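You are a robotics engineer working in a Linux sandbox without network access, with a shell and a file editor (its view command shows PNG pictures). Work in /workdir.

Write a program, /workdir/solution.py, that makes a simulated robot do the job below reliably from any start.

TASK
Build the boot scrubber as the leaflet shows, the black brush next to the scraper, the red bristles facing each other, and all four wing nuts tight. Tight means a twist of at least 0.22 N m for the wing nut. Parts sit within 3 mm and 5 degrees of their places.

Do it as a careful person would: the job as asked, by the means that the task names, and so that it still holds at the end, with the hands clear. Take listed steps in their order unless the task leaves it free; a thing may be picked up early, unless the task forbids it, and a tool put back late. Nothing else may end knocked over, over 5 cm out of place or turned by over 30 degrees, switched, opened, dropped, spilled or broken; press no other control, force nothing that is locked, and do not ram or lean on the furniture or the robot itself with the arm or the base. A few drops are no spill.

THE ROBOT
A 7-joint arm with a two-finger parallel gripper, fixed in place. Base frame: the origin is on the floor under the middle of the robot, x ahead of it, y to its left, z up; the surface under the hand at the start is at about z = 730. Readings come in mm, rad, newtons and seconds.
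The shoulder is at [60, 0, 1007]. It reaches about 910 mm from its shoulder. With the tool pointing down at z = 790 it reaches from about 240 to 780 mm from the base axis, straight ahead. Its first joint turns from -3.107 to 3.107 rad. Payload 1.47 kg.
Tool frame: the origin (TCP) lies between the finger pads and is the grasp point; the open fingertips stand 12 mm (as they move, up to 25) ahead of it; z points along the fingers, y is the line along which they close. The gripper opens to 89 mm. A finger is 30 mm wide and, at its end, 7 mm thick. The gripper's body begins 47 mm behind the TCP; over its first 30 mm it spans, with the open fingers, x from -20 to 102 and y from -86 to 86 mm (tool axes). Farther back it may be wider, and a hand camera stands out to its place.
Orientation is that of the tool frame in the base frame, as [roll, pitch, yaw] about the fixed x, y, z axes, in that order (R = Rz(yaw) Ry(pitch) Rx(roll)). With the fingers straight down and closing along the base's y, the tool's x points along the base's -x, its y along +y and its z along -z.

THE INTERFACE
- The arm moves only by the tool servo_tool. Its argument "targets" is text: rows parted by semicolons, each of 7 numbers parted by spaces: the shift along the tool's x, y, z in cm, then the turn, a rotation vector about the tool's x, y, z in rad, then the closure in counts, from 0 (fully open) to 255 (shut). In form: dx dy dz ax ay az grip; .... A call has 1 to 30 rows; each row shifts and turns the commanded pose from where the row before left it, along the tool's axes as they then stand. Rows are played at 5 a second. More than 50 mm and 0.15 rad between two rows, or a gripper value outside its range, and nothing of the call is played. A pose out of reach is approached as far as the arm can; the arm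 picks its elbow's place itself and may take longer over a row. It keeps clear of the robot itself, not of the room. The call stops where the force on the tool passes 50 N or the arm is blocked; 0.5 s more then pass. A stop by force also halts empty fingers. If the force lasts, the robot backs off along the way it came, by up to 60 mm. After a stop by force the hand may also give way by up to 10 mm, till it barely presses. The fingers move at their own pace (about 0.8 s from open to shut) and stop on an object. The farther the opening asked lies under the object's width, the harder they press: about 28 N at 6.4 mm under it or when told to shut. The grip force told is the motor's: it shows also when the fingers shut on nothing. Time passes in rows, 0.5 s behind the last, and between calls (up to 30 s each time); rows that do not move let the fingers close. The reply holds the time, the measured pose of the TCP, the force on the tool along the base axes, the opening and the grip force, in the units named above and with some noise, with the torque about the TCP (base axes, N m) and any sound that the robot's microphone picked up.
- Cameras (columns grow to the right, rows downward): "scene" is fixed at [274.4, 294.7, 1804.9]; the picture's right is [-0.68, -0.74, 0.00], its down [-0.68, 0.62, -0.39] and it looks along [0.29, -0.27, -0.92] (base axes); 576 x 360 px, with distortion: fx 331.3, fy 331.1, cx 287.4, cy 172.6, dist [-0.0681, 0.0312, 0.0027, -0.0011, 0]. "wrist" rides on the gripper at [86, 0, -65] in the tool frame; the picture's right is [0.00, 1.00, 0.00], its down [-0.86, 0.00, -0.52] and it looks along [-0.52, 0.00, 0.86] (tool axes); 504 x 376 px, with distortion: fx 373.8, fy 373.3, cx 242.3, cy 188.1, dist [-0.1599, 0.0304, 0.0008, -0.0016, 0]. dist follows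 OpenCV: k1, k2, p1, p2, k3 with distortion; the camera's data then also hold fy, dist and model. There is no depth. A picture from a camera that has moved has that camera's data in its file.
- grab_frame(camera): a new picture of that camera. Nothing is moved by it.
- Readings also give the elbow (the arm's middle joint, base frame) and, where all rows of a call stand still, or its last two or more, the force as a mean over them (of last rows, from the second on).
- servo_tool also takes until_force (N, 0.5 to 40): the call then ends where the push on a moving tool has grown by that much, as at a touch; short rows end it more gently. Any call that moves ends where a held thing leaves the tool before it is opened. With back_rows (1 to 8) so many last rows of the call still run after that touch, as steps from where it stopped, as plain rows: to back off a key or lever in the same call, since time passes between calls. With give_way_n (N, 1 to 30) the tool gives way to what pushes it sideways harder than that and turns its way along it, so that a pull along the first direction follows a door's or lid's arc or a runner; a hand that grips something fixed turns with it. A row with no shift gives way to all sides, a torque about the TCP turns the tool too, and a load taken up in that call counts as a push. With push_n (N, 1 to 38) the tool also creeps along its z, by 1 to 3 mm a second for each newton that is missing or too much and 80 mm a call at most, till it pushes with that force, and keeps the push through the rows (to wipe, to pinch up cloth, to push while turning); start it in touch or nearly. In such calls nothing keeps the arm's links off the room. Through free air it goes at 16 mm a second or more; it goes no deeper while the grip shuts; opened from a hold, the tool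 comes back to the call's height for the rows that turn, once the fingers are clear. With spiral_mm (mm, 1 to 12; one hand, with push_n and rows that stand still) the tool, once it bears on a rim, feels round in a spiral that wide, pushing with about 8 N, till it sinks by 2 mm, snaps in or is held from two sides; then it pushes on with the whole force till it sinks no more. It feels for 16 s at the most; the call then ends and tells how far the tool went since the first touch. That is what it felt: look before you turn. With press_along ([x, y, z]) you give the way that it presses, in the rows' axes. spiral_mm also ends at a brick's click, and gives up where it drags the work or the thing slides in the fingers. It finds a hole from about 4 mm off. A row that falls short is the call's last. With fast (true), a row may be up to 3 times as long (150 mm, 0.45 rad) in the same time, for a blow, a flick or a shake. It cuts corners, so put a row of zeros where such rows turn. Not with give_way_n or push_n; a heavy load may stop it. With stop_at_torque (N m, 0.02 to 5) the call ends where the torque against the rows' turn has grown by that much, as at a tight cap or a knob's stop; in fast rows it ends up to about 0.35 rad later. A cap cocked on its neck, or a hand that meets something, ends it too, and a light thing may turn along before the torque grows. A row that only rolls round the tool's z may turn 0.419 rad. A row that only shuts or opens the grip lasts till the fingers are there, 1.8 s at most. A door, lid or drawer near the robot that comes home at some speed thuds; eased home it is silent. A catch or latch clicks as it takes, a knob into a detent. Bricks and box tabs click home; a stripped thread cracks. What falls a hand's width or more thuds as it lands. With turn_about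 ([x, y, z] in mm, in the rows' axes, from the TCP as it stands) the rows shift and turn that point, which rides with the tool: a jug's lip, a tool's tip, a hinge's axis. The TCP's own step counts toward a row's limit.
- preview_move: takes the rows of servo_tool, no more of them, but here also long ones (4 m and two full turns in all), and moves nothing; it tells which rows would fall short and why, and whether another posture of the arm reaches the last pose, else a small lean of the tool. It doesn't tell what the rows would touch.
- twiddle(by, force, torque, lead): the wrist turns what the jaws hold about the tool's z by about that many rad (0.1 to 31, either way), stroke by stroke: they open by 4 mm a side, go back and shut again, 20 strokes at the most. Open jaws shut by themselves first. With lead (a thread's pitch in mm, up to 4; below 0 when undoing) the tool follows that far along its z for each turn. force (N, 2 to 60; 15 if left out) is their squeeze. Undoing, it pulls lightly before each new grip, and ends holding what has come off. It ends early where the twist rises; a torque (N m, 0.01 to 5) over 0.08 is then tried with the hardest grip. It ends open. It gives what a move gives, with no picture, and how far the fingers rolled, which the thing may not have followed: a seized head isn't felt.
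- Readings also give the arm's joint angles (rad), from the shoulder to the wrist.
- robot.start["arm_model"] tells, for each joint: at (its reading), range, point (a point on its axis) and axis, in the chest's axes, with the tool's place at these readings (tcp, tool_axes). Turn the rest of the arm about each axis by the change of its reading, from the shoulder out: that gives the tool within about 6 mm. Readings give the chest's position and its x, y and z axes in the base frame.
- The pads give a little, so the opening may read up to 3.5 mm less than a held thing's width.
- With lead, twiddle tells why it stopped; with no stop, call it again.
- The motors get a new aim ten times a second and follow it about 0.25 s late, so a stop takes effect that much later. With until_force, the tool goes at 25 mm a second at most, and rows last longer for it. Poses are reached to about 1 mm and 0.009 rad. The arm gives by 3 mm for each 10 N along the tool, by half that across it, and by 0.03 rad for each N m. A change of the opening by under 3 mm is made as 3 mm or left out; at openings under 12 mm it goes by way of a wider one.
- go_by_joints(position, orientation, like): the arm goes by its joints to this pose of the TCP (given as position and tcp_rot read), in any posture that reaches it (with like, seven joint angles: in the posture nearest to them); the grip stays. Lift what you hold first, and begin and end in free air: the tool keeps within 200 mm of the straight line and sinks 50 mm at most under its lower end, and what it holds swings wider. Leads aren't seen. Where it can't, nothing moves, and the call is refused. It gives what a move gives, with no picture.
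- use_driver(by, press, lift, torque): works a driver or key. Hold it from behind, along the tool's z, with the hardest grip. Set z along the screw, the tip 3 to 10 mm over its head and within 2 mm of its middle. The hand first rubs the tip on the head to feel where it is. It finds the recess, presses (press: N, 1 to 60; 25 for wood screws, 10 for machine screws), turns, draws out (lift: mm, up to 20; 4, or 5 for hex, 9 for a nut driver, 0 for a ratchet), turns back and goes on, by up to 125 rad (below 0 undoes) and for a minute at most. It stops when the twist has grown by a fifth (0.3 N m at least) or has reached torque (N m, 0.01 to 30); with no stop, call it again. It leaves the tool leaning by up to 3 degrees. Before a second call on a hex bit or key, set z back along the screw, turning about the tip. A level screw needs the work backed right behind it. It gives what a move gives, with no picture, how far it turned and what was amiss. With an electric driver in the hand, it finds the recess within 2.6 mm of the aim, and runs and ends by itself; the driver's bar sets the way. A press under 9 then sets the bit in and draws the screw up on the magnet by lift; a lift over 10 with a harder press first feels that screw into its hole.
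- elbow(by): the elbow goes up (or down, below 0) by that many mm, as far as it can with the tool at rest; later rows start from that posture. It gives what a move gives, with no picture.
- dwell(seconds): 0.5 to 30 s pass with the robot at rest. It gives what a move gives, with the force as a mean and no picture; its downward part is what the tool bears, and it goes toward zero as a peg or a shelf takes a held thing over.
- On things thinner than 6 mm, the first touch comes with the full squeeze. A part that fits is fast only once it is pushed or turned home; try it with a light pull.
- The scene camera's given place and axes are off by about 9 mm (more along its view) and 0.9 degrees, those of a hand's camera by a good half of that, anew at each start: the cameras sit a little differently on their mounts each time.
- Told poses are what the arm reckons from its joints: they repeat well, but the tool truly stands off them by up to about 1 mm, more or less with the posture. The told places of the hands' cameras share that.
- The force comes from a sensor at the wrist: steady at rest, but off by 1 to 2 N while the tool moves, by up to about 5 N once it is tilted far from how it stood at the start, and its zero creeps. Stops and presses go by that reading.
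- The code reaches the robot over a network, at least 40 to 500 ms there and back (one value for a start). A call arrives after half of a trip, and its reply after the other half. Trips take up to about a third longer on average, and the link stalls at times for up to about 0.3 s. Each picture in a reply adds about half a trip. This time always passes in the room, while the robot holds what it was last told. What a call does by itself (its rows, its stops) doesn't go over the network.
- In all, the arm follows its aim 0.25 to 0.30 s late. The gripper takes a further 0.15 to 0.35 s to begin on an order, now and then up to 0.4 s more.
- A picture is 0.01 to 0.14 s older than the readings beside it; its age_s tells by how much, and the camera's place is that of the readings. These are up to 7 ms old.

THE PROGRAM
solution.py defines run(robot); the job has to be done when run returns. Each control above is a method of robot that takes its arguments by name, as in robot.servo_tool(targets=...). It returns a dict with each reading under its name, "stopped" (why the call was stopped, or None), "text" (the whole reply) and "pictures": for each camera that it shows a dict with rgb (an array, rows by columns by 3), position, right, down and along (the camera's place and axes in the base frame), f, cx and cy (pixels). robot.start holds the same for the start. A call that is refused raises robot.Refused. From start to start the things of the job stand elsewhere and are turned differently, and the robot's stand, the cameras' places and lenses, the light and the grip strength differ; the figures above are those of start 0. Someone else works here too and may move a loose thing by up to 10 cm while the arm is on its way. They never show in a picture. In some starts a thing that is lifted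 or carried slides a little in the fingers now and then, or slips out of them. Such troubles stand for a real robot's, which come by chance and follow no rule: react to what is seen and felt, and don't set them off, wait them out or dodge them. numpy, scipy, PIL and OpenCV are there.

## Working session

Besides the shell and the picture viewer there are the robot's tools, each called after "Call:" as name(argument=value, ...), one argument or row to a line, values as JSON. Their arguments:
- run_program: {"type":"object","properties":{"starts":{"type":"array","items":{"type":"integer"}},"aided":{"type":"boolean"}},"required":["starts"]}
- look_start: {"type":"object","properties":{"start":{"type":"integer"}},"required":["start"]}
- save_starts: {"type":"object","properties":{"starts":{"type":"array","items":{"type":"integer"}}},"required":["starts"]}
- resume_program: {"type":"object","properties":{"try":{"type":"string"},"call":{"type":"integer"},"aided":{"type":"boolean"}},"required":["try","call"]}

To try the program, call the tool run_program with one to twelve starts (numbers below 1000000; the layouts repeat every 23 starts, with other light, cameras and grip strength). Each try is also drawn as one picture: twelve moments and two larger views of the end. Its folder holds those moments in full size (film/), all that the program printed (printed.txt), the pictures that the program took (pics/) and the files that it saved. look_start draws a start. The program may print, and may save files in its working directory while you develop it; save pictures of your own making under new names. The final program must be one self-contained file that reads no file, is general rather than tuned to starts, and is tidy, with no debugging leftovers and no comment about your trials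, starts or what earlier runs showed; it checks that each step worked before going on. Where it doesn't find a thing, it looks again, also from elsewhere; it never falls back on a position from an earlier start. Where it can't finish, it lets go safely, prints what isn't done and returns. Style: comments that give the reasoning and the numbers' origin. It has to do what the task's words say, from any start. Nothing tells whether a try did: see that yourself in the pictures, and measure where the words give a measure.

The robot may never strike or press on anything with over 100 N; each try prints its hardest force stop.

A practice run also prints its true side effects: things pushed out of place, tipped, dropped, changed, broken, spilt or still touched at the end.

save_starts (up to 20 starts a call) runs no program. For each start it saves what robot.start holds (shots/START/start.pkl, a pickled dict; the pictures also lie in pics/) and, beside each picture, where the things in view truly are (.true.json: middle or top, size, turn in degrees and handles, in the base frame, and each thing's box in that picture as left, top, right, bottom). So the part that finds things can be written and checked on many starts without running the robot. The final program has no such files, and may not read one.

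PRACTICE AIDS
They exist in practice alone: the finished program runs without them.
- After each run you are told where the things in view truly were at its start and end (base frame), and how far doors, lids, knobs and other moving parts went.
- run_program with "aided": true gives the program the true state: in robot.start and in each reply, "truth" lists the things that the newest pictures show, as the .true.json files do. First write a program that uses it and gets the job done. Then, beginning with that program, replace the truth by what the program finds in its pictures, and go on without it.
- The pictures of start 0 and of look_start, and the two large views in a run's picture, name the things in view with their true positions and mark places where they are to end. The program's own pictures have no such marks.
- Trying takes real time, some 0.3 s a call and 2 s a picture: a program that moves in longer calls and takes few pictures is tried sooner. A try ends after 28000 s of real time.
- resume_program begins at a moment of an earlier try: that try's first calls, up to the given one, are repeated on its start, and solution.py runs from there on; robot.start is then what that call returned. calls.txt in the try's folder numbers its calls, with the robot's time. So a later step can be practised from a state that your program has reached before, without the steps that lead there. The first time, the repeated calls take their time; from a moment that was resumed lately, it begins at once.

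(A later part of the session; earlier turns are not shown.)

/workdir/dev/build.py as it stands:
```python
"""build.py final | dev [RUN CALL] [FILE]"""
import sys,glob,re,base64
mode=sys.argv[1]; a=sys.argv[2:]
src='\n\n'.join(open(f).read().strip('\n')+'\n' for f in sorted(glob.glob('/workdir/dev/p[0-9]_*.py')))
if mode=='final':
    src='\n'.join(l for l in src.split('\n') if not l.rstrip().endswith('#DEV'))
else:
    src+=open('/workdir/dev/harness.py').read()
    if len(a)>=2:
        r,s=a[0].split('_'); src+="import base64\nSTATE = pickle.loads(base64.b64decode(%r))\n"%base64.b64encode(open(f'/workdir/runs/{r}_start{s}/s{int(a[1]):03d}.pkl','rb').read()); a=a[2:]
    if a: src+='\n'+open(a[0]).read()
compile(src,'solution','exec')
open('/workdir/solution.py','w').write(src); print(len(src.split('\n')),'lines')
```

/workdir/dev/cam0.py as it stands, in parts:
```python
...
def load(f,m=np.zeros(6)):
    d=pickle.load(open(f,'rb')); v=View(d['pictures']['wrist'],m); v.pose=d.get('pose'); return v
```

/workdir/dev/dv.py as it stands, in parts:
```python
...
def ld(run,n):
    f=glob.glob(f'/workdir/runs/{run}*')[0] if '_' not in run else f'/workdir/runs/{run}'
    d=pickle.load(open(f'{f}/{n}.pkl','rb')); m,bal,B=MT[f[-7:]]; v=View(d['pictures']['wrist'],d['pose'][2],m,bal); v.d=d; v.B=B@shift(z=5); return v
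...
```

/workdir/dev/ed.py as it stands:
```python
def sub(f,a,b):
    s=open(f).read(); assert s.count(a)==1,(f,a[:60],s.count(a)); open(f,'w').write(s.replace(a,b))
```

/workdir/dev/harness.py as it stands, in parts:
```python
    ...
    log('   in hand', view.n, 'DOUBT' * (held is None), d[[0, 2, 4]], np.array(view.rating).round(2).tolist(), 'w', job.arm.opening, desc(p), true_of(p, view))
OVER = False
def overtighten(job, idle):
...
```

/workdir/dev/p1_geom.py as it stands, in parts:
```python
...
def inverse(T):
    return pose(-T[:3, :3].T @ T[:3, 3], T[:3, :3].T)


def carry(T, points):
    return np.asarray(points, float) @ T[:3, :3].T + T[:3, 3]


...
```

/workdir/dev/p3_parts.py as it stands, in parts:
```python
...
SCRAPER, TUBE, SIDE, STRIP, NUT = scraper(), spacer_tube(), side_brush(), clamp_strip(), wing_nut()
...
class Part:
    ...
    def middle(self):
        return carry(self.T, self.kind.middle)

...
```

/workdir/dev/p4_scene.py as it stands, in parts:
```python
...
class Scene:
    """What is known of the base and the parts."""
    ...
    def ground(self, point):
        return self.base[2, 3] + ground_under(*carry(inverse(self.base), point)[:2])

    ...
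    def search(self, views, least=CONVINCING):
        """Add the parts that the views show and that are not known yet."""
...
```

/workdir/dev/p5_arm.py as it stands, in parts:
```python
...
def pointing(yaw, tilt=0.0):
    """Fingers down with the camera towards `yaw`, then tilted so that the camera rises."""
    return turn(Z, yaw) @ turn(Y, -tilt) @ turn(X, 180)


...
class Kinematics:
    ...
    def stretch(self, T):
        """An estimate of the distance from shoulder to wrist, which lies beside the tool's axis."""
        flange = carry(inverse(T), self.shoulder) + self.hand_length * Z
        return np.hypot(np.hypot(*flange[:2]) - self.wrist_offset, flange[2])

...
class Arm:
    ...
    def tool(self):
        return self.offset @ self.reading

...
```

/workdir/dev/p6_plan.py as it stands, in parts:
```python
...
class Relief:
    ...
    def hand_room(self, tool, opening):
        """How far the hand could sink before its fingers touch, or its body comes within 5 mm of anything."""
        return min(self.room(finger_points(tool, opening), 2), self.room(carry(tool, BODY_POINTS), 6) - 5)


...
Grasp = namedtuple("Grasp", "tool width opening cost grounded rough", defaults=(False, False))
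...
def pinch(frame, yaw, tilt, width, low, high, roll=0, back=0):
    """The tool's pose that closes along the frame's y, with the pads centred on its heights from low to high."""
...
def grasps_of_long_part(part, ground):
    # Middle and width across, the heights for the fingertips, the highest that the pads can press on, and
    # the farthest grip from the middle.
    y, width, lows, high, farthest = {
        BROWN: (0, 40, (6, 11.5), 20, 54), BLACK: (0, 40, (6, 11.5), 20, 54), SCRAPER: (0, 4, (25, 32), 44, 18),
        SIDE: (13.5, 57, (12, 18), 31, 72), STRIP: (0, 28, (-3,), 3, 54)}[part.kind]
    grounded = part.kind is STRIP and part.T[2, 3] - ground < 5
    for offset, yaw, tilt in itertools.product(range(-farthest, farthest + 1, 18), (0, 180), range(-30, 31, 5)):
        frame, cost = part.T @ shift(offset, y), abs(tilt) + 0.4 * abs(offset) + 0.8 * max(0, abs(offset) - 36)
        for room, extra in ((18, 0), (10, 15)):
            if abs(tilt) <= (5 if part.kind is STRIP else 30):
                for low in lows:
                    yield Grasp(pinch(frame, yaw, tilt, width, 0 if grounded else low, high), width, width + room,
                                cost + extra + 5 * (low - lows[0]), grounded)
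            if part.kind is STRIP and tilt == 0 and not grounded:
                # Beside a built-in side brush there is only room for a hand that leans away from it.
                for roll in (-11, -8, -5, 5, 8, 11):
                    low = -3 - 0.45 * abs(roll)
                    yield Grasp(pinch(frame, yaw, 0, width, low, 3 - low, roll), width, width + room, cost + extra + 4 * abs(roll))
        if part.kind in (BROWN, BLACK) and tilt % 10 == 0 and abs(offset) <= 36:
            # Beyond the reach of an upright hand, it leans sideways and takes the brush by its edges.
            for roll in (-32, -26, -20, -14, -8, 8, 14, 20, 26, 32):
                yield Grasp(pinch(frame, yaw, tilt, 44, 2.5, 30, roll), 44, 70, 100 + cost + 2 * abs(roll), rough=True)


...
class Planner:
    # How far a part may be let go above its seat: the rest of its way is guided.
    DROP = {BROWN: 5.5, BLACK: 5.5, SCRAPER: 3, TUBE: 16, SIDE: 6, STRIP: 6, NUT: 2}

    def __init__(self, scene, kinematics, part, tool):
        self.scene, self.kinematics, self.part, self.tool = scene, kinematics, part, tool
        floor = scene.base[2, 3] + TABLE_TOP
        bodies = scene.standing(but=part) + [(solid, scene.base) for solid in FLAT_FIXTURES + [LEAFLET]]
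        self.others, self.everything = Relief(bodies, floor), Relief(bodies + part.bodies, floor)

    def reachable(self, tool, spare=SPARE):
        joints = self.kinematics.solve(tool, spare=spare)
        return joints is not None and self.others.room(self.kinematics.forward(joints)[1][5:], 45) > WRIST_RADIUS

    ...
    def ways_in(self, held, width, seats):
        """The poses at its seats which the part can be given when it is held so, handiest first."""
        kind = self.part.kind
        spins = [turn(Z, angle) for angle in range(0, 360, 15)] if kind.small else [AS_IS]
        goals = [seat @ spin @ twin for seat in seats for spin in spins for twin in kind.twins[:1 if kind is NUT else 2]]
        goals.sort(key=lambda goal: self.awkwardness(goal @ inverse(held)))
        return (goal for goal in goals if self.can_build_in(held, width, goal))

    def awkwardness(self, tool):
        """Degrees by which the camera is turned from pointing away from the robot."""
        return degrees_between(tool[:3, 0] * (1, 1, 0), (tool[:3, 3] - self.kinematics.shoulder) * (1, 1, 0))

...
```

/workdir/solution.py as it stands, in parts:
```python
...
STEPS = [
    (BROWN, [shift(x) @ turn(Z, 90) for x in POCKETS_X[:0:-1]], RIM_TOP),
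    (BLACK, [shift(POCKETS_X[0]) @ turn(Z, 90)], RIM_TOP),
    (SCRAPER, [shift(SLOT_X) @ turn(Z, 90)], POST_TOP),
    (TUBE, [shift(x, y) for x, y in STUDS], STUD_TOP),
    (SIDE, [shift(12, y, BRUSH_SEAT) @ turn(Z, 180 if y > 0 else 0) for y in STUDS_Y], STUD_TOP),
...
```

```bash
cd /workdir/dev; cat tplan.py; cat ed.py; python3 - <<'E'
from ed import sub
sub('p6_plan.py', "for roll in (-11, -8, -5, 5, 8, 11):", "for roll in (-14, -11, -8, -5, 5, 8, 11, 14):")
sub('p6_plan.py', "SIDE: 6, STRIP: 6, NUT: 2}", "SIDE: 6, STRIP: 9, NUT: 2}")
sub('p6_plan.py', "        goals.sort(key=lambda goal: self.awkwardness(goal @ inverse(held)))\n        return (goal for", "        goals.sort(key=lambda goal: self.awkwardness(goal @ inverse(held)) + np.linalg.norm(goal[:3, 3] - self.part.middle) / 4)\n        return (goal for")
E
time python3 tplan.py 8 15 2>&1 | tail -70
```

```text
from dv import *
import time,sys,os
K=Kinematics(pickle.load(open('../shots/0/start.pkl','rb')))
def ang(T): return 'yaw %.0f tilt %.0f roll %.0f'%(heading(T),np.degrees(np.arcsin(T[2,0])),np.degrees(np.arcsin(T[2,1])))
for s in map(int,sys.argv[1:]):
    V=[ld(f'008_start{s}',n) for n in 'o0 o1 o2 o3 o4 o5 o6'.split()]
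    S=Scene(V[0].B); S.search(V); B=S.base
    steps=[(BROWN,[shift(x)@turn(Z,90)]) for x in POCKETS_X[:0:-1]]+[(BLACK,[shift(POCKETS_X[0])@turn(Z,90)]),(SCRAPER,[shift(SLOT_X)@turn(Z,90)])]+[(TUBE,[shift(x,y)]) for x,y in STUDS]+[(SIDE,[shift(12,y,BRUSH_SEAT)@turn(Z,180*(y>0))]) for y in STUDS_Y]+[(STRIP,[shift(12,y,STRIP_SEAT)]) for y in STUDS_Y]+[(NUT,[shift(x,y,81)]) for x,y in STUDS]
    print('start',s)
    for kind,seats in steps:
        seats=[B@x for x in seats]
        if not S.loose(kind): print('  none',kind.name); continue
        for k in range(4):
            p=min(S.loose(kind),key=lambda p:lean_of(p)//30*1000+np.hypot(*p.middle[:2])) if k==0 else p
            t=time.time(); P=Planner(S,K,p,pointing(0)); pl=P.plan(seats)
            if pl is None: G=P.grasps(False); print('  NO PLAN',desc(p),len(G),len(P.free_spots()),[(g.cost,P.reachable(g.tool)) for g in G[:3]]); pickle.dump((S,S.parts.index(p),seats),open(f'/tmp/np{s}{kind.name[:4]}{len(S.parts)}.pkl','wb')) if 0 else 0; S.parts.remove(p); break
            held=inverse(pl.grasp.tool)@p.T; put=pl.goal@inverse(held)
            print('  ',desc(p)[:-7],'|',ang(pl.grasp.tool),'c %.0f'%pl.grasp.cost,'G'*pl.grasp.grounded,'->',pl.final,pl.goal[:3,3].round(),ang(put),'drop %.1f'%P.drop(put,pl.grasp.width),'%.1fs'%(time.time()-t))
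            p.T=pl.goal
            if pl.final: p.built_in=True; break
            R=S.resting_poses(kind,pose(p.middle,rotation_of(swing(p.T[:3,2],Z))@p.T[:3,:3])@pose(-kind.middle)) if kind is NUT and lean_of(p)<40 else []
            if R: p.T=R[0]
def sub(f,a,b):
    s=open(f).read(); assert s.count(a)==1,(f,a[:60],s.count(a)); open(f,'w').write(s.replace(a,b))
start 8
   brown sole brush [ 633.9 -158.1  760.8] yaw 90 tilt 0 xz -0 | yaw -90 tilt 10 roll -0 c 10  -> True [747. 142. 749.] yaw 90 tilt 10 roll 0 drop 4.0 0.9s
   brown sole brush [ 706.2 -158.3  760.8] yaw 90 tilt 0 xz 0 | yaw -90 tilt -0 roll -0 c 0  -> True [685. 142. 749.] yaw 90 tilt 0 roll 0 drop 4.0 0.9s
   black sole brush [ 830.7 -182.7  755.2] yaw 87 tilt 15 xz -1 | yaw 84 tilt -10 roll 17 c 174  -> False [ 389. -119.  731.] yaw -18 tilt -8 roll 32 drop 0.0 0.6s
   black sole brush [ 388.6 -118.7  749.8] yaw -13 tilt 0 xz -0 | yaw -13 tilt -10 roll 0 c 24  -> True [623. 142. 749.] yaw 90 tilt -10 roll 0 drop 4.0 1.0s
   scraper [ 573.3 -158.9  765.3] yaw 90 tilt 0 xz -0 | yaw -90 tilt 0 roll -0 c 0  -> True [575. 142. 749.] yaw 90 tilt -0 roll 0 drop 0.0 0.6s
   spacer tube [493.8 300.8 759.7] yaw 1 tilt 0 xz -0 | yaw 0 tilt 10 roll 0 c 10  -> True [753. 234. 749.] yaw 14 tilt 10 roll 0 drop 2.8 0.4s
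   spacer tube [573.6 472.2 759.8] yaw 1 tilt 0 xz -0 | yaw -45 tilt -0 roll 0 c 0  -> True [753.  50. 749.] yaw -1 tilt -0 roll 0 drop 1.4 0.4s
   spacer tube [465.9 232.9 740.7] yaw 92 tilt 90 xz 5 | yaw -178 tilt -20 roll 0 c 2  -> False [448. 161. 767.] yaw 82 tilt 70 roll 0 drop 0.0 0.3s
   spacer tube [448.  161.4 748.8] yaw -13 tilt 180 xz 0 | yaw -0 tilt -0 roll -0 c 0  -> True [617. 234. 785.] yaw 28 tilt -0 roll 0 drop 2.7 0.4s
   spacer tube [467.7 500.6 740.7] yaw 100 tilt 90 xz -6 | yaw 10 tilt -15 roll 0 c 7  -> False [448. 341. 731.] yaw -10 tilt 75 roll 0 drop 0.5 0.3s
   spacer tube [447.6 341.4 748.8] yaw 74 tilt 0 xz -0 | yaw -0 tilt -0 roll 0 c 0  -> True [617.  50. 749.] yaw 1 tilt -0 roll 0 drop 1.4 0.4s
   side brush [659.1 398.5 758.9] yaw 169 tilt 0 xz -0 | yaw -11 tilt 5 roll 0 c 5  -> True [685. 234. 785.] yaw 0 tilt 5 roll 0 drop 0.0 0.6s
   side brush [697.3 487.4 758.9] yaw 180 tilt 0 xz -0 | yaw -0 tilt 30 roll 0 c 37  -> False [368. 354. 731.] yaw 20 tilt 30 roll 0 drop 0.0 0.5s
   side brush [372.6 341.2 747.8] yaw -160 tilt 0 xz 0 | yaw -160 tilt 0 roll 0 c 0  -> True [685.  50. 785.] yaw 0 tilt 0 roll 0 drop 0.0 0.9s
   clamp strip [698.2 -30.2 752.3] yaw 0 tilt 0 xz 0 | yaw 0 tilt 0 roll -8 c 32  -> True [685. 234. 819.] yaw 0 tilt -0 roll -8 drop 6.1 0.5s
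  NO PLAN clamp strip [698.1 313.7 752.1] yaw 0 tilt 0 xz 0 v 0.86 0 5 []
   wing nut [472.7   2.6 739.6] yaw 120 tilt 86 xz -2 | yaw -160 tilt 0 roll 0 c 50 G -> False [458.   3. 739.] yaw 0 tilt -0 roll 0 drop 0.0 0.7s
   wing nut [448.3   1.4 739.4] yaw -80 tilt 86 xz -2 | yaw -170 tilt 0 roll 0 c 30  -> False [447.  -1. 733.] yaw 70 tilt 71 roll -0 drop 0.0 0.6s
   wing nut [448.3   1.4 741.1] yaw 158 tilt 0 xz -0 | yaw -22 tilt 9 roll 0 c 18  -> True [753. 234. 830.] yaw 15 tilt 9 roll 0 drop 0.0 0.4s
   wing nut [ 475.6 -212.4  739. ] yaw -15 tilt 88 xz -19 | yaw 1 tilt 0 roll 0 c 128  -> False [ 439. -150.  739.] yaw -19 tilt 0 roll -0 drop 0.0 0.4s
   wing nut [ 433.7 -158.6  739.1] yaw -35 tilt 88 xz -19 | yaw -125 tilt 0 roll 0 c 30 G -> False [ 447. -101.  733.] yaw 53 tilt 73 roll -1 drop 0.0 0.4s
   wing nut [448.5 -98.6 741.1] yaw 127 tilt 0 xz 0 | yaw -53 tilt -0 roll 0 c 0  -> True [753.  50. 830.] yaw 0 tilt -0 roll 0 drop 0.0 0.3s
   wing nut [544.  -48.3 749.3] yaw -20 tilt 90 xz -15 | yaw -110 tilt 0 roll 0 c 30 G -> False [447. -36. 733.] yaw -70 tilt 75 roll -0 drop 0.0 0.3s
   wing nut [448.4 -38.6 741.1] yaw 5 tilt 0 xz -0 | yaw 5 tilt -0 roll 0 c 0  -> True [617. 234. 830.] yaw 30 tilt -0 roll 0 drop 0.0 0.3s
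   wing nut [ 484.3 -165.   741. ] yaw -80 tilt 155 xz -0 | yaw 180 tilt 0 roll 0 c 50  -> False [ 441. -126.  740.] yaw 40 tilt 60 roll 0 drop 0.3 0.5s
   wing nut [ 448.6 -118.6  738.6] yaw 135 tilt 96 xz -9 | yaw 45 tilt 0 roll 0 c 34 G -> False [447. -74. 734.] yaw -74 tilt 71 roll 1 drop 0.0 0.6s
   wing nut [448.5 -78.6 741.1] yaw 5 tilt 0 xz 0 | yaw 5 tilt 0 roll 0 c 0  -> True [617.  50. 830.] yaw 0 tilt 0 roll 0 drop 0.0 0.3s
start 15
   brown sole brush [ 633.2 -357.9  760.4] yaw 90 tilt 0 xz -0 | yaw 90 tilt 10 roll -0 c 10  -> True [747. -58. 748.] yaw -90 tilt 10 roll 0 drop 4.0 0.9s
   brown sole brush [ 705.6 -357.6  760.4] yaw 90 tilt 0 xz 0 | yaw -90 tilt 25 roll -0 c 39  -> True [685. -58. 748.] yaw -90 tilt 25 roll 0 drop 4.0 0.6s
   black sole brush [ 800.4 -342.   760.4] yaw -2 tilt 0 xz 0 | yaw -2 tilt 20 roll -0 c 34  -> True [623. -58. 748.] yaw -90 tilt 20 roll 0 drop 4.0 0.5s
   scraper [ 572.5 -358.1  764.5] yaw 90 tilt 0 xz -0 | yaw 90 tilt -0 roll 0 c 0  -> True [575. -58. 748.] yaw -90 tilt -0 roll 0 drop 0.0 0.6s
   spacer tube [508.3  41.2 759.6] yaw -17 tilt 0 xz 0 | yaw 30 tilt -0 roll 0 c 0  -> True [753.  34. 748.] yaw 2 tilt -0 roll 0 drop 1.4 0.4s
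   spacer tube [503.3  94.2 759.6] yaw 2 tilt 0 xz -0 | yaw -0 tilt 10 roll -0 c 10  -> True [ 753. -150.  748.] yaw -17 tilt 10 roll 0 drop 2.5 1.4s
   spacer tube [515.4 330.4 759.3] yaw -12 tilt 0 xz -0 | yaw 0 tilt -0 roll -0 c 0  -> True [617.  34. 748.] yaw -3 tilt 0 roll 0 drop 1.4 0.5s
   spacer tube [576.3 313.3 759.2] yaw -3 tilt 0 xz -0 | yaw 0 tilt -0 roll -0 c 0  -> True [ 617. -150.  748.] yaw -12 tilt 0 roll 0 drop 2.7 0.4s
   side brush [697.5 196.4 758.5] yaw 180 tilt 0 xz -0 | yaw -0 tilt 0 roll 0 c 0  -> True [685.  34. 784.] yaw 0 tilt -0 roll 0 drop 0.0 0.7s
  none side brush
   clamp strip [697.6 113.9 752.3] yaw -0 tilt 0 xz -0 | yaw -0 tilt -0 roll 8 c 32  -> True [685.  34. 818.] yaw 0 tilt -0 roll 8 drop 5.8 0.4s
   clamp strip [ 697.3 -230.4  753.1] yaw 0 tilt 0 xz -0 | yaw 0 tilt -0 roll 0 c 0  -> True [ 685. -150.  818.] yaw 0 tilt -0 roll 0 drop 0.0 0.5s
   wing nut [ 429.4 -266.9  738.9] yaw 24 tilt 86 xz 1 | yaw -66 tilt 0 roll 0 c 30  -> False [ 446. -140.  732.] yaw 34 tilt 71 roll 0 drop 0.0 0.4s
   wing nut [ 447.7 -138.1  740.7] yaw 125 tilt 0 xz -0 | yaw -55 tilt 0 roll 0 c 0  -> True [753.  34. 829.] yaw 0 tilt 0 roll 0 drop 0.0 0.3s
   wing nut [ 469.  -195.7  739.6] yaw -57 tilt 88 xz 2 | yaw -147 tilt 0 roll 0 c 30  -> False [ 446. -140.  732.] yaw 53 tilt 73 roll 0 drop 0.0 0.3s
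   wing nut [ 447.7 -138.1  740.7] yaw 145 tilt 0 xz -0 | yaw -35 tilt 3 roll 0 c 6  -> True [ 753. -150.  829.] yaw -15 tilt 3 roll 0 drop 0.0 0.3s
   wing nut [ 503.4 -281.8  749. ] yaw 69 tilt 90 xz 1 | yaw -21 tilt 0 roll 0 c 30  -> False [ 447. -195.  732.] yaw -81 tilt 75 roll 0 drop 0.0 0.4s
   wing nut [ 447.7 -198.1  740.7] yaw 10 tilt 0 xz 0 | yaw 10 tilt 0 roll 0 c 0  -> True [617.  34. 829.] yaw 0 tilt 0 roll 0 drop 0.0 0.3s
   wing nut [ 480.9 -403.6  738.8] yaw -3 tilt 85 xz 21 | yaw -5 tilt 0 roll 0 c 113  -> False [ 455. -271.  738.] yaw -45 tilt 0 roll -0 drop 0.0 0.4s
   wing nut [ 447.8 -278.1  739.1] yaw -43 tilt 85 xz 21 | yaw -133 tilt 0 roll 0 c 30 G -> False [ 447. -196.  732.] yaw -69 tilt 70 roll 2 drop 0.0 0.5s
   wing nut [ 447.7 -198.1  740.7] yaw 37 tilt 0 xz -0 | yaw 37 tilt -0 roll 0 c 0  -> True [ 617. -150.  829.] yaw -15 tilt -0 roll 0 drop 0.0 0.3s
real	0m41.894s
user	0m40.:00s
sys	0m2.494s
```

```bash
cd /workdir/dev; python3 - <<'E'
from ed import sub
sub('p6_plan.py', "for roll in (-14, -11, -8, -5, 5, 8, 11, 14):", "for roll in (-11, -8, -5, 5, 8, 11):")
s=open('tplan.py').read()
a=s.index("    steps=["); b=s.index("\n",a)
s=s[:a]+"    steps=[(k,q) for k,q in STEPS for _ in q]"+s[b:]
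s=s.replace("seats=[B@x for x in seats]","seats=[B@x for x in seats]; seats=[x for x in seats if all(np.linalg.norm((carry(x,kind.middle)-p.middle)[:2])>20 for p in S.parts if p.kind is kind and p.built_in)]")
open('tplan.py','w').write(s)
E
head -20 dv.py; (for s in 1 3 5 7 8; do python3 tplan.py $s > /tmp/tp$s.txt 2>&1 & done; wait); grep -h -E "start|strip|NO PLAN|none|Error" /tmp/tp{1,3,5,7,8}.txt
```

```text
import glob
for _f in sorted(glob.glob('/workdir/dev/p[1-9]_*.py')): exec(compile(open(_f).read(),_f,'exec'))
import pickle,glob,re
np.set_printoptions(precision=2,suppress=True,linewidth=200)
MT=pickle.load(open('/workdir/dev/mounts.pkl','rb'))
def ld(run,n):
    f=glob.glob(f'/workdir/runs/{run}*')[0] if '_' not in run else f'/workdir/runs/{run}'
    d=pickle.load(open(f'{f}/{n}.pkl','rb')); m,bal,B=MT[f[-7:]]; v=View(d['pictures']['wrist'],d['pose'][2],m,bal); v.d=d; v.B=B@shift(z=5); return v
def fingers(w):
    t=23.63-55+np.sqrt(55**2-(w/2-8.92)**2); h=w/2
    return [b for s in(-1,1) for b in (box((-13.8,13.8),(s*h,s*(h+2)),(t-.6,t-42)),box((-15,15),(s*(h+2),s*(h+8)),(t,t-46)),box((-13,13),(s*(h+8),s*(h+14)),(t-15,t-70)))]
def dimfit(items,shape,D,free,reaches=(8,5,3,2,2),prior=np.ones(6)*1e-2,spacing=1.5):
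    """items: [pose, views]; shape(D)-> list of (material,[corner arrays])"""
    for reach in reaches:
        C=[]
        for i,(T,V) in enumerate(items):
            for v in V:
                bl=[(f,v.tool) for f in fingers(v.opening)]
                for gi,(mat,cs) in enumerate(shape(D)):
                    sol=[Solid(c,spacing) for c in cs]; ids,P,N=outline(v,sol,T,bl)
start 1
   clamp strip [697.1 114.4 752.3] yaw 0 tilt 0 xz -0 | yaw 0 tilt -0 roll 8 c 32  -> True [684.  34. 819.] yaw 0 tilt -0 roll 8 drop 5.8 1.2s
   clamp strip [ 696.9 -230.6  752.3] yaw 0 tilt 0 xz 0 | yaw 0 tilt 0 roll -8 c 32  -> True [ 684. -150.  819.] yaw 0 tilt -0 roll -8 drop 5.8 1.0s
start 3
   clamp strip [697.   61.9 752. ] yaw -0 tilt 0 xz -0 | yaw -0 tilt -0 roll 8 c 32  -> True [684. -18. 818.] yaw 0 tilt -0 roll 8 drop 5.8 0.9s
   clamp strip [ 696.8 -281.5  751.2] yaw 0 tilt 0 xz -0 | yaw 0 tilt -0 roll -8 c 39  -> True [ 684. -202.  818.] yaw 0 tilt -0 roll -8 drop 5.8 0.9s
start 5
   clamp strip [697.2 114.9 751.9] yaw 0 tilt 0 xz -0 | yaw 0 tilt -0 roll 8 c 32  -> True [684.  35. 818.] yaw 0 tilt 0 roll 8 drop 5.8 1.1s
   clamp strip [ 697.3 -229.2  752.9] yaw 0 tilt 0 xz -0 | yaw 0 tilt -0 roll -8 c 32  -> True [ 684. -149.  818.] yaw 0 tilt 0 roll -8 drop 5.8 1.0s
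start 7
   clamp strip [ 699.4 -129.4  752.9] yaw 0 tilt 0 xz -0 | yaw 0 tilt -0 roll -8 c 32  -> True [686. -49. 819.] yaw 0 tilt -0 roll -8 drop 5.8 1.1s
   clamp strip [699.3 215.  752.8] yaw 0 tilt 0 xz -0 | yaw 0 tilt -0 roll 8 c 32  -> True [686. 135. 819.] yaw 0 tilt 0 roll 8 drop 5.8 1.0s
start 8
   clamp strip [698.2 -30.2 752.3] yaw 0 tilt 0 xz 0 | yaw 0 tilt 0 roll -8 c 32  -> True [685.  50. 819.] yaw 0 tilt -0 roll -8 drop 6.1 1.1s
  NO PLAN clamp strip [698.1 313.7 752.1] yaw 0 tilt 0 xz 0 v 0.86 0 5 []
```

```bash
cd /workdir/dev; cat > t_.py <<'E'
from dv import *
K=Kinematics(pickle.load(open('../shots/0/start.pkl','rb')))
V=[ld(f'008_start8',n) for n in 'o0 o1 o2 o3 o4 o5 o6'.split()]
S=Scene(V[0].B); S.search(V); B=S.base
st=[p for p in S.parts if p.kind is STRIP]
S.parts=st+[Part(SIDE,B@x) for x in STEPS[4][1]]
p=max(st,key=lambda p:p.middle[1]); print(carry(inverse(B),p.middle))
P=Planner(S,K,p,pointing(0))
for g in grasps_of_long_part(p,S.ground(p.middle)):
    if g.tool[0,0]>0 and g.tool[2,1]>=0 and abs(g.tool[2,0])<.01: print(np.round(g.cost),g.tool[:3,3].round(),g.opening,round(np.degrees(g.tool[2,1])),round(K.stretch(g.tool)),round(P.everything.hand_room(g.tool,g.opening),1),round(P.others.hand_room(g.tool,g.width),1),P.reachable(g.tool))
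E
python3 t_.py
```

```text
[ 25.47 171.79   3.37]
80.0 [644. 317. 770.] 46 11 613 -6.1 -8.1 True
68.0 [644. 316. 770.] 46 8 605 -4.7 -6.7 True
56.0 [644. 315. 771.] 46 5 598 -3.2 -5.4 True
95.0 [644. 317. 770.] 38 11 613 -7.2 -8.1 True
83.0 [644. 316. 770.] 38 8 605 -5.9 -6.7 True
71.0 [644. 315. 771.] 38 5 598 -4.6 -5.4 True
58.0 [662. 317. 770.] 46 11 628 -6.1 -8.1 True
46.0 [662. 316. 770.] 46 8 621 -4.7 -6.7 True
34.0 [662. 315. 771.] 46 5 614 -3.2 -5.4 True
73.0 [662. 317. 770.] 38 11 628 -7.2 -8.1 True
61.0 [662. 316. 770.] 38 8 621 -5.9 -6.7 True
49.0 [662. 315. 771.] 38 5 614 -4.6 -5.4 True
51.0 [680. 317. 770.] 46 11 643 0.8 0.9 False
39.0 [680. 316. 770.] 46 8 636 2.6 2.3 False
27.0 [680. 315. 771.] 46 5 630 -0.9 3.6 True
66.0 [680. 317. 770.] 38 11 643 0.7 0.9 False
54.0 [680. 316. 770.] 38 8 636 2.3 2.3 False
42.0 [680. 315. 771.] 38 5 630 -0.1 3.6 True
44.0 [698. 317. 770.] 46 11 659 0.8 0.9 False
32.0 [698. 316. 770.] 46 8 652 2.6 2.3 False
20.0 [698. 315. 771.] 46 5 646 -0.8 3.7 False
59.0 [698. 317. 770.] 38 11 659 0.7 0.9 False
47.0 [698. 316. 770.] 38 8 652 2.3 2.3 False
35.0 [698. 315. 771.] 38 5 646 -0.1 3.7 False
51.0 [716. 317. 770.] 46 11 675 0.8 0.9 False
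39.0 [716. 316. 770.] 46 8 668 2.7 2.3 False
27.0 [716. 315. 771.] 46 5 662 -0.8 3.7 False
66.0 [716. 317. 770.] 38 11 675 0.7 0.9 False
54.0 [716. 316. 770.] 38 8 668 2.3 2.3 False
42.0 [716. 315. 771.] 38 5 662 -0.1 3.7 False
58.0 [734. 317. 770.] 46 11 690 -6.1 -8.0 False
46.0 [734. 316. 770.] 46 8 684 -4.6 -6.7 False
34.0 [734. 315. 771.] 46 5 678 -3.2 -5.3 False
73.0 [734. 317. 770.] 38 11 690 -7.2 -8.0 False
61.0 [734. 316. 770.] 38 8 684 -5.9 -6.7 False
49.0 [734. 315. 771.] 38 5 678 -4.6 -5.3 False
80.0 [752. 317. 770.] 46 11 706 -6.1 -8.0 False
68.0 [752. 316. 770.] 46 8 700 -4.6 -6.7 False
56.0 [752. 315. 771.] 46 5 694 -3.2 -5.3 False
95.0 [752. 317. 770.] 38 11 706 -7.6 -8.0 False
83.0 [752. 316. 770.] 38 8 700 -6.2 -6.7 False
71.0 [752. 315. 771.] 38 5 694 -4.7 -5.3 False
```

```bash
cd /workdir/dev; python3 - <<'E'
from ed import sub
sub('p6_plan.py', "    for offset, yaw, tilt in itertools.product(range(-farthest, farthest + 1, 18), (0, 180), range(-30, 31, 5)):",
"    offsets = range(-farthest, farthest + 1, 11 if part.kind is STRIP else 18)\n    for offset, yaw, tilt in itertools.product(offsets, (0, 180), range(-30, 31, 5)):")
sub('p6_plan.py', "STRIP: (0, 28, (-3,), 3, 54)}", "STRIP: (0, 28, (-3,), 3, 55)}")
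sub('p6_plan.py', "if part.kind is STRIP and tilt == 0 and not grounded:", "if part.kind is STRIP and abs(tilt) <= 5 and not grounded:")
sub('p6_plan.py', """                    low = -3 - 0.45 * abs(roll)
                    yield Grasp(pinch(frame, yaw, 0, width, low, 3 - low, roll), width, width + room, cost + extra + 4 * abs(roll))""",
"""                    low = -3 - 0.45 * abs(roll) - 0.2 * abs(tilt)
                    yield Grasp(pinch(frame, yaw, tilt, width, low, 3 - low, roll), width, width + room,
                                cost + extra + 4 * abs(roll) + 2 * abs(tilt))""")
E
python3 tplan.py 8 | grep -E "strip|NO"; python3 build.py dev; cd ..; python3 -c "import solution"
```

```text
   clamp strip [698.2 -30.2 752.3] yaw 0 tilt 0 xz 0 | yaw 0 tilt 0 roll -8 c 32  -> True [685.  50. 819.] yaw 0 tilt -0 roll -8 drop 6.1 0.7s
   clamp strip [698.1 313.7 752.1] yaw 0 tilt 0 xz 0 | yaw 0 tilt 0 roll 8 c 41  -> True [685. 234. 819.] yaw 0 tilt 0 roll 8 drop 5.8 0.5s
1820 lines
```

```bash
cd /workdir/dev; sed -i 's/^OVER = False/OVER = True/' harness.py; python3 build.py dev; nproc
```

```text
1820 lines
2
```

Call:
run_program(
  starts=[1,3,8,20],
  aided=true,
)

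```text
start 1: the program ran to its end; ended at 1605 s after 776 calls; force stops 1, the hardest at 50 N; side effects: none; picture: runs/013_start1/film.png
truly, at the start (base frame, mm): black sole brush middle [778.0, -359.0, 760.0], turned -90.0 degrees; brown sole brush middle [706.0, -359.0, 760.0], turned -90.0 degrees; brown sole brush middle [634.0, -359.0, 760.0], turned -90.0 degrees; mud scraper middle [573.0, -359.0, 766.0], turned -90.0 degrees; side brush middle [698.0, 288.0, 758.0], turned -90.0 degrees; clamp strip middle [698.0, 113.0, 751.0], turned -90.0 degrees; side brush middle [726.0, 206.0, 758.0], turned -90.0 degrees; clamp strip middle [698.0, -231.0, 751.0], turned -90.0 degrees; spacer tube middle [592.0, 359.0, 739.0], turned -7.0 degrees; spacer tube middle [459.0, 306.0, 739.0], turned -80.0 degrees; spacer tube middle [576.0, 223.0, 759.0], turned -116.0 degrees; spacer tube middle [465.0, 173.0, 748.0], turned -105.0 degrees; wing nut middle [477.0, -111.0, 738.0], turned -40.0 degrees; wing nut middle [445.0, -269.0, 738.0], turned -138.0 degrees; wing nut middle [454.0, -341.0, 738.0], turned 82.0 degrees; wing nut middle [500.0, -421.0, 749.0], turned -41.0 degrees
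truly, at the end (base frame, mm): black sole brush middle [565.0, -72.0, 768.0], turned 163.0 degrees; brown sole brush middle [602.0, 46.0, 767.0], turned -17.0 degrees; brown sole brush middle [584.0, -12.0, 767.0], turned -17.0 degrees; mud scraper middle [552.0, -118.0, 774.0], turned -17.0 degrees; side brush middle [659.0, -35.0, 801.0], turned 163.0 degrees; clamp strip middle [496.0, 15.0, 820.0], turned 163.0 degrees; side brush middle [509.0, 11.0, 801.0], turned -17.0 degrees; clamp strip middle [672.0, -41.0, 822.0], turned -17.0 degrees; spacer tube middle [652.0, -105.0, 767.0], turned -45.0 degrees; spacer tube middle [476.0, -51.0, 767.0], turned -64.0 degrees; wing nut middle [477.0, -112.0, 738.0], turned -41.0 degrees; wing nut middle [652.0, -105.0, 833.0], turned -138.0 degrees; wing nut middle [676.0, -204.0, 748.0], turned 69.0 degrees; wing nut middle [434.0, -140.0, 737.0], turned 75.0 degrees; scrubber base middle [581.0, -24.0, 788.0], turned -17.0 degrees; boot scrubber job board middle [655.0, -60.0, 742.0], turned -90.0 degrees
Not finished: a wing nut could not be built in. Not built in: 4 x wing nut.

start 3: the program ran to its end; ended at 1410 s after 747 calls; force stops 0; side effects: none; picture: runs/013_start3/film.png
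truly, at the start (base frame, mm): black sole brush middle [778.0, -409.0, 760.0], turned -90.0 degrees; brown sole brush middle [706.0, -409.0, 760.0], turned -90.0 degrees; brown sole brush middle [634.0, -409.0, 760.0], turned -90.0 degrees; mud scraper middle [573.0, -409.0, 766.0], turned -90.0 degrees; side brush middle [698.0, 238.0, 758.0], turned -90.0 degrees; clamp strip middle [698.0, 63.0, 751.0], turned -90.0 degrees; side brush middle [698.0, 146.0, 758.0], turned -90.0 degrees; clamp strip middle [698.0, -281.0, 751.0], turned -90.0 degrees; spacer tube middle [499.0, 268.0, 759.0], turned 24.0 degrees; spacer tube middle [465.0, 236.0, 739.0], turned -97.0 degrees; spacer tube middle [444.0, 124.0, 748.0], turned 2.0 degrees; spacer tube middle [435.0, -45.0, 748.0], turned -12.0 degrees; wing nut middle [456.0, -370.0, 738.0], turned 111.0 degrees; wing nut middle [538.0, -385.0, 749.0], turned 65.0 degrees; wing nut middle [425.0, -422.0, 738.0], turned -27.0 degrees; wing nut middle [518.0, -468.0, 751.0], turned -90.0 degrees
truly, at the end (base frame, mm): black sole brush middle [623.0, -108.0, 767.0], turned -90.0 degrees; brown sole brush middle [747.0, -109.0, 767.0], turned -90.0 degrees; brown sole brush middle [685.0, -109.0, 767.0], turned -90.0 degrees; mud scraper middle [574.0, -108.0, 773.0], turned -90.0 degrees; side brush middle [685.0, -187.0, 801.0], turned 90.0 degrees; clamp strip middle [685.0, -17.0, 819.0], turned 90.0 degrees; side brush middle [685.0, -31.0, 801.0], turned -90.0 degrees; clamp strip middle [685.0, -201.0, 819.0], turned -90.0 degrees; spacer tube middle [752.0, -17.0, 766.0], turned -11.0 degrees; spacer tube middle [752.0, -201.0, 766.0], turned 154.0 degrees; spacer tube middle [617.0, -17.0, 766.0],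 turned -14.0 degrees; spacer tube middle [616.0, -201.0, 766.0], turned -34.0 degrees; wing nut middle [630.0, -175.0, 822.0], turned 141.0 degrees; wing nut middle [753.0, -17.0, 831.0], turned -50.0 degrees; wing nut middle [617.0, -16.0, 831.0], turned 130.0 degrees; wing nut middle [616.0, -200.0, 831.0], turned -48.0 degrees
Not finished: no loose wing nut was found. Not built in: 1 x wing nut.

start 8: the program ran to its end; ended at 150 s after 86 calls; force stops 0; side effects: none; picture: runs/013_start8/film.png
truly, at the start (base frame, mm): black sole brush middle [831.0, -184.0, 755.0], turned -93.0 degrees; brown sole brush middle [706.0, -159.0, 760.0], turned -90.0 degrees; brown sole brush middle [634.0, -159.0, 760.0], turned -90.0 degrees; mud scraper middle [573.0, -159.0, 766.0], turned -90.0 degrees; side brush middle [698.0, 487.0, 758.0], turned -90.0 degrees; clamp strip middle [698.0, 313.0, 751.0], turned -90.0 degrees; side brush middle [659.0, 398.0, 758.0], turned -101.0 degrees; clamp strip middle [698.0, -31.0, 751.0], turned -90.0 degrees; spacer tube middle [574.0, 471.0, 759.0], turned 12.0 degrees; spacer tube middle [468.0, 500.0, 739.0], turned 100.0 degrees; spacer tube middle [466.0, 232.0, 739.0], turned 92.0 degrees; spacer tube middle [494.0, 300.0, 759.0], turned 146.0 degrees; wing nut middle [473.0, 3.0, 738.0], turned 120.0 degrees; wing nut middle [544.0, -49.0, 749.0], turned -20.0 degrees; wing nut middle [484.0, -165.0, 740.0], turned -81.0 degrees; wing nut middle [475.0, -212.0, 738.0], turned -14.0 degrees
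truly, at the end (base frame, mm): black sole brush middle [850.0, -228.0, 750.0], turned -103.0 degrees; brown sole brush middle [748.0, 141.0, 767.0], turned -90.0 degrees; brown sole brush middle [686.0, 141.0, 767.0], turned 90.0 degrees; mud scraper middle [573.0, -159.0, 766.0], turned -90.0 degrees; side brush middle [698.0, 487.0, 758.0], turned -90.0 degrees; clamp strip middle [698.0, 313.0, 751.0], turned -90.0 degrees; side brush middle [659.0, 398.0, 758.0], turned -101.0 degrees; clamp strip middle [698.0, -31.0, 751.0], turned -90.0 degrees; spacer tube middle [574.0, 471.0, 759.0], turned 12.0 degrees; spacer tube middle [468.0, 500.0, 739.0], turned 100.0 degrees; spacer tube middle [466.0, 232.0, 739.0], turned 92.0 degrees; spacer tube middle [494.0, 300.0, 759.0], turned 146.0 degrees; wing nut middle [473.0, 3.0, 738.0], turned 120.0 degrees; wing nut middle [544.0, -49.0, 749.0], turned -20.0 degrees; wing nut middle [484.0, -165.0, 740.0], turned -81.0 degrees; wing nut middle [475.0, -212.0, 738.0], turned -14.0 degrees
Not finished: a black sole brush could not be built in. Not built in: 1 x black sole brush, 1 x scraper, 4 x spacer tube, 2 x side brush, 2 x clamp strip, 4 x wing nut.

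start 20: the program ran to its end; ended at 1252 s after 604 calls; force stops 0; side effects: none; picture: runs/013_start20/film.png
truly, at the start (base frame, mm): black sole brush middle [778.0, -309.0, 760.0], turned -90.0 degrees; brown sole brush middle [706.0, -309.0, 760.0], turned -90.0 degrees; brown sole brush middle [634.0, -309.0, 760.0], turned -90.0 degrees; mud scraper middle [573.0, -309.0, 766.0], turned -90.0 degrees; side brush middle [698.0, 338.0, 758.0], turned -90.0 degrees; clamp strip middle [698.0, 163.0, 751.0], turned -90.0 degrees; side brush middle [698.0, 246.0, 758.0], turned -90.0 degrees; clamp strip middle [698.0, -181.0, 751.0], turned -90.0 degrees; spacer tube middle [548.0, 407.0, 739.0], turned 1.0 degrees; spacer tube middle [533.0, 290.0, 759.0], turned -90.0 degrees; spacer tube middle [568.0, 249.0, 759.0], turned 27.0 degrees; spacer tube middle [519.0, 119.0, 759.0], turned 37.0 degrees; wing nut middle [547.0, -184.0, 749.0], turned 18.0 degrees; wing nut middle [518.0, -232.0, 751.0], turned -90.0 degrees; wing nut middle [436.0, -255.0, 738.0], turned -137.0 degrees; wing nut middle [506.0, -366.0, 749.0], turned -21.0 degrees
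truly, at the end (base frame, mm): black sole brush middle [623.0, -8.0, 767.0], turned -90.0 degrees; mud scraper middle [575.0, -9.0, 773.0], turned -90.0 degrees; side brush middle [685.0, 70.0, 801.0], turned -90.0 degrees; side brush middle [685.0, -86.0, 801.0], turned 90.0 degrees; clamp strip middle [686.0, -101.0, 819.0], turned -90.0 degrees; spacer tube middle [617.0, -100.0, 766.0], turned -17.0 degrees; wing nut middle [616.0, 83.0, 832.0], turned 111.0 degrees; duster middle [583.0, -550.0, 747.0], its own corners [[651.0, -649.0, 731.0], [566.0, -633.0, 752.0], [517.0, -435.0, 731.0], [656.0, -569.0, 749.0]], 33% lying open
Not finished: no loose wing nut was found. Not built in: 3 x wing nut.
```

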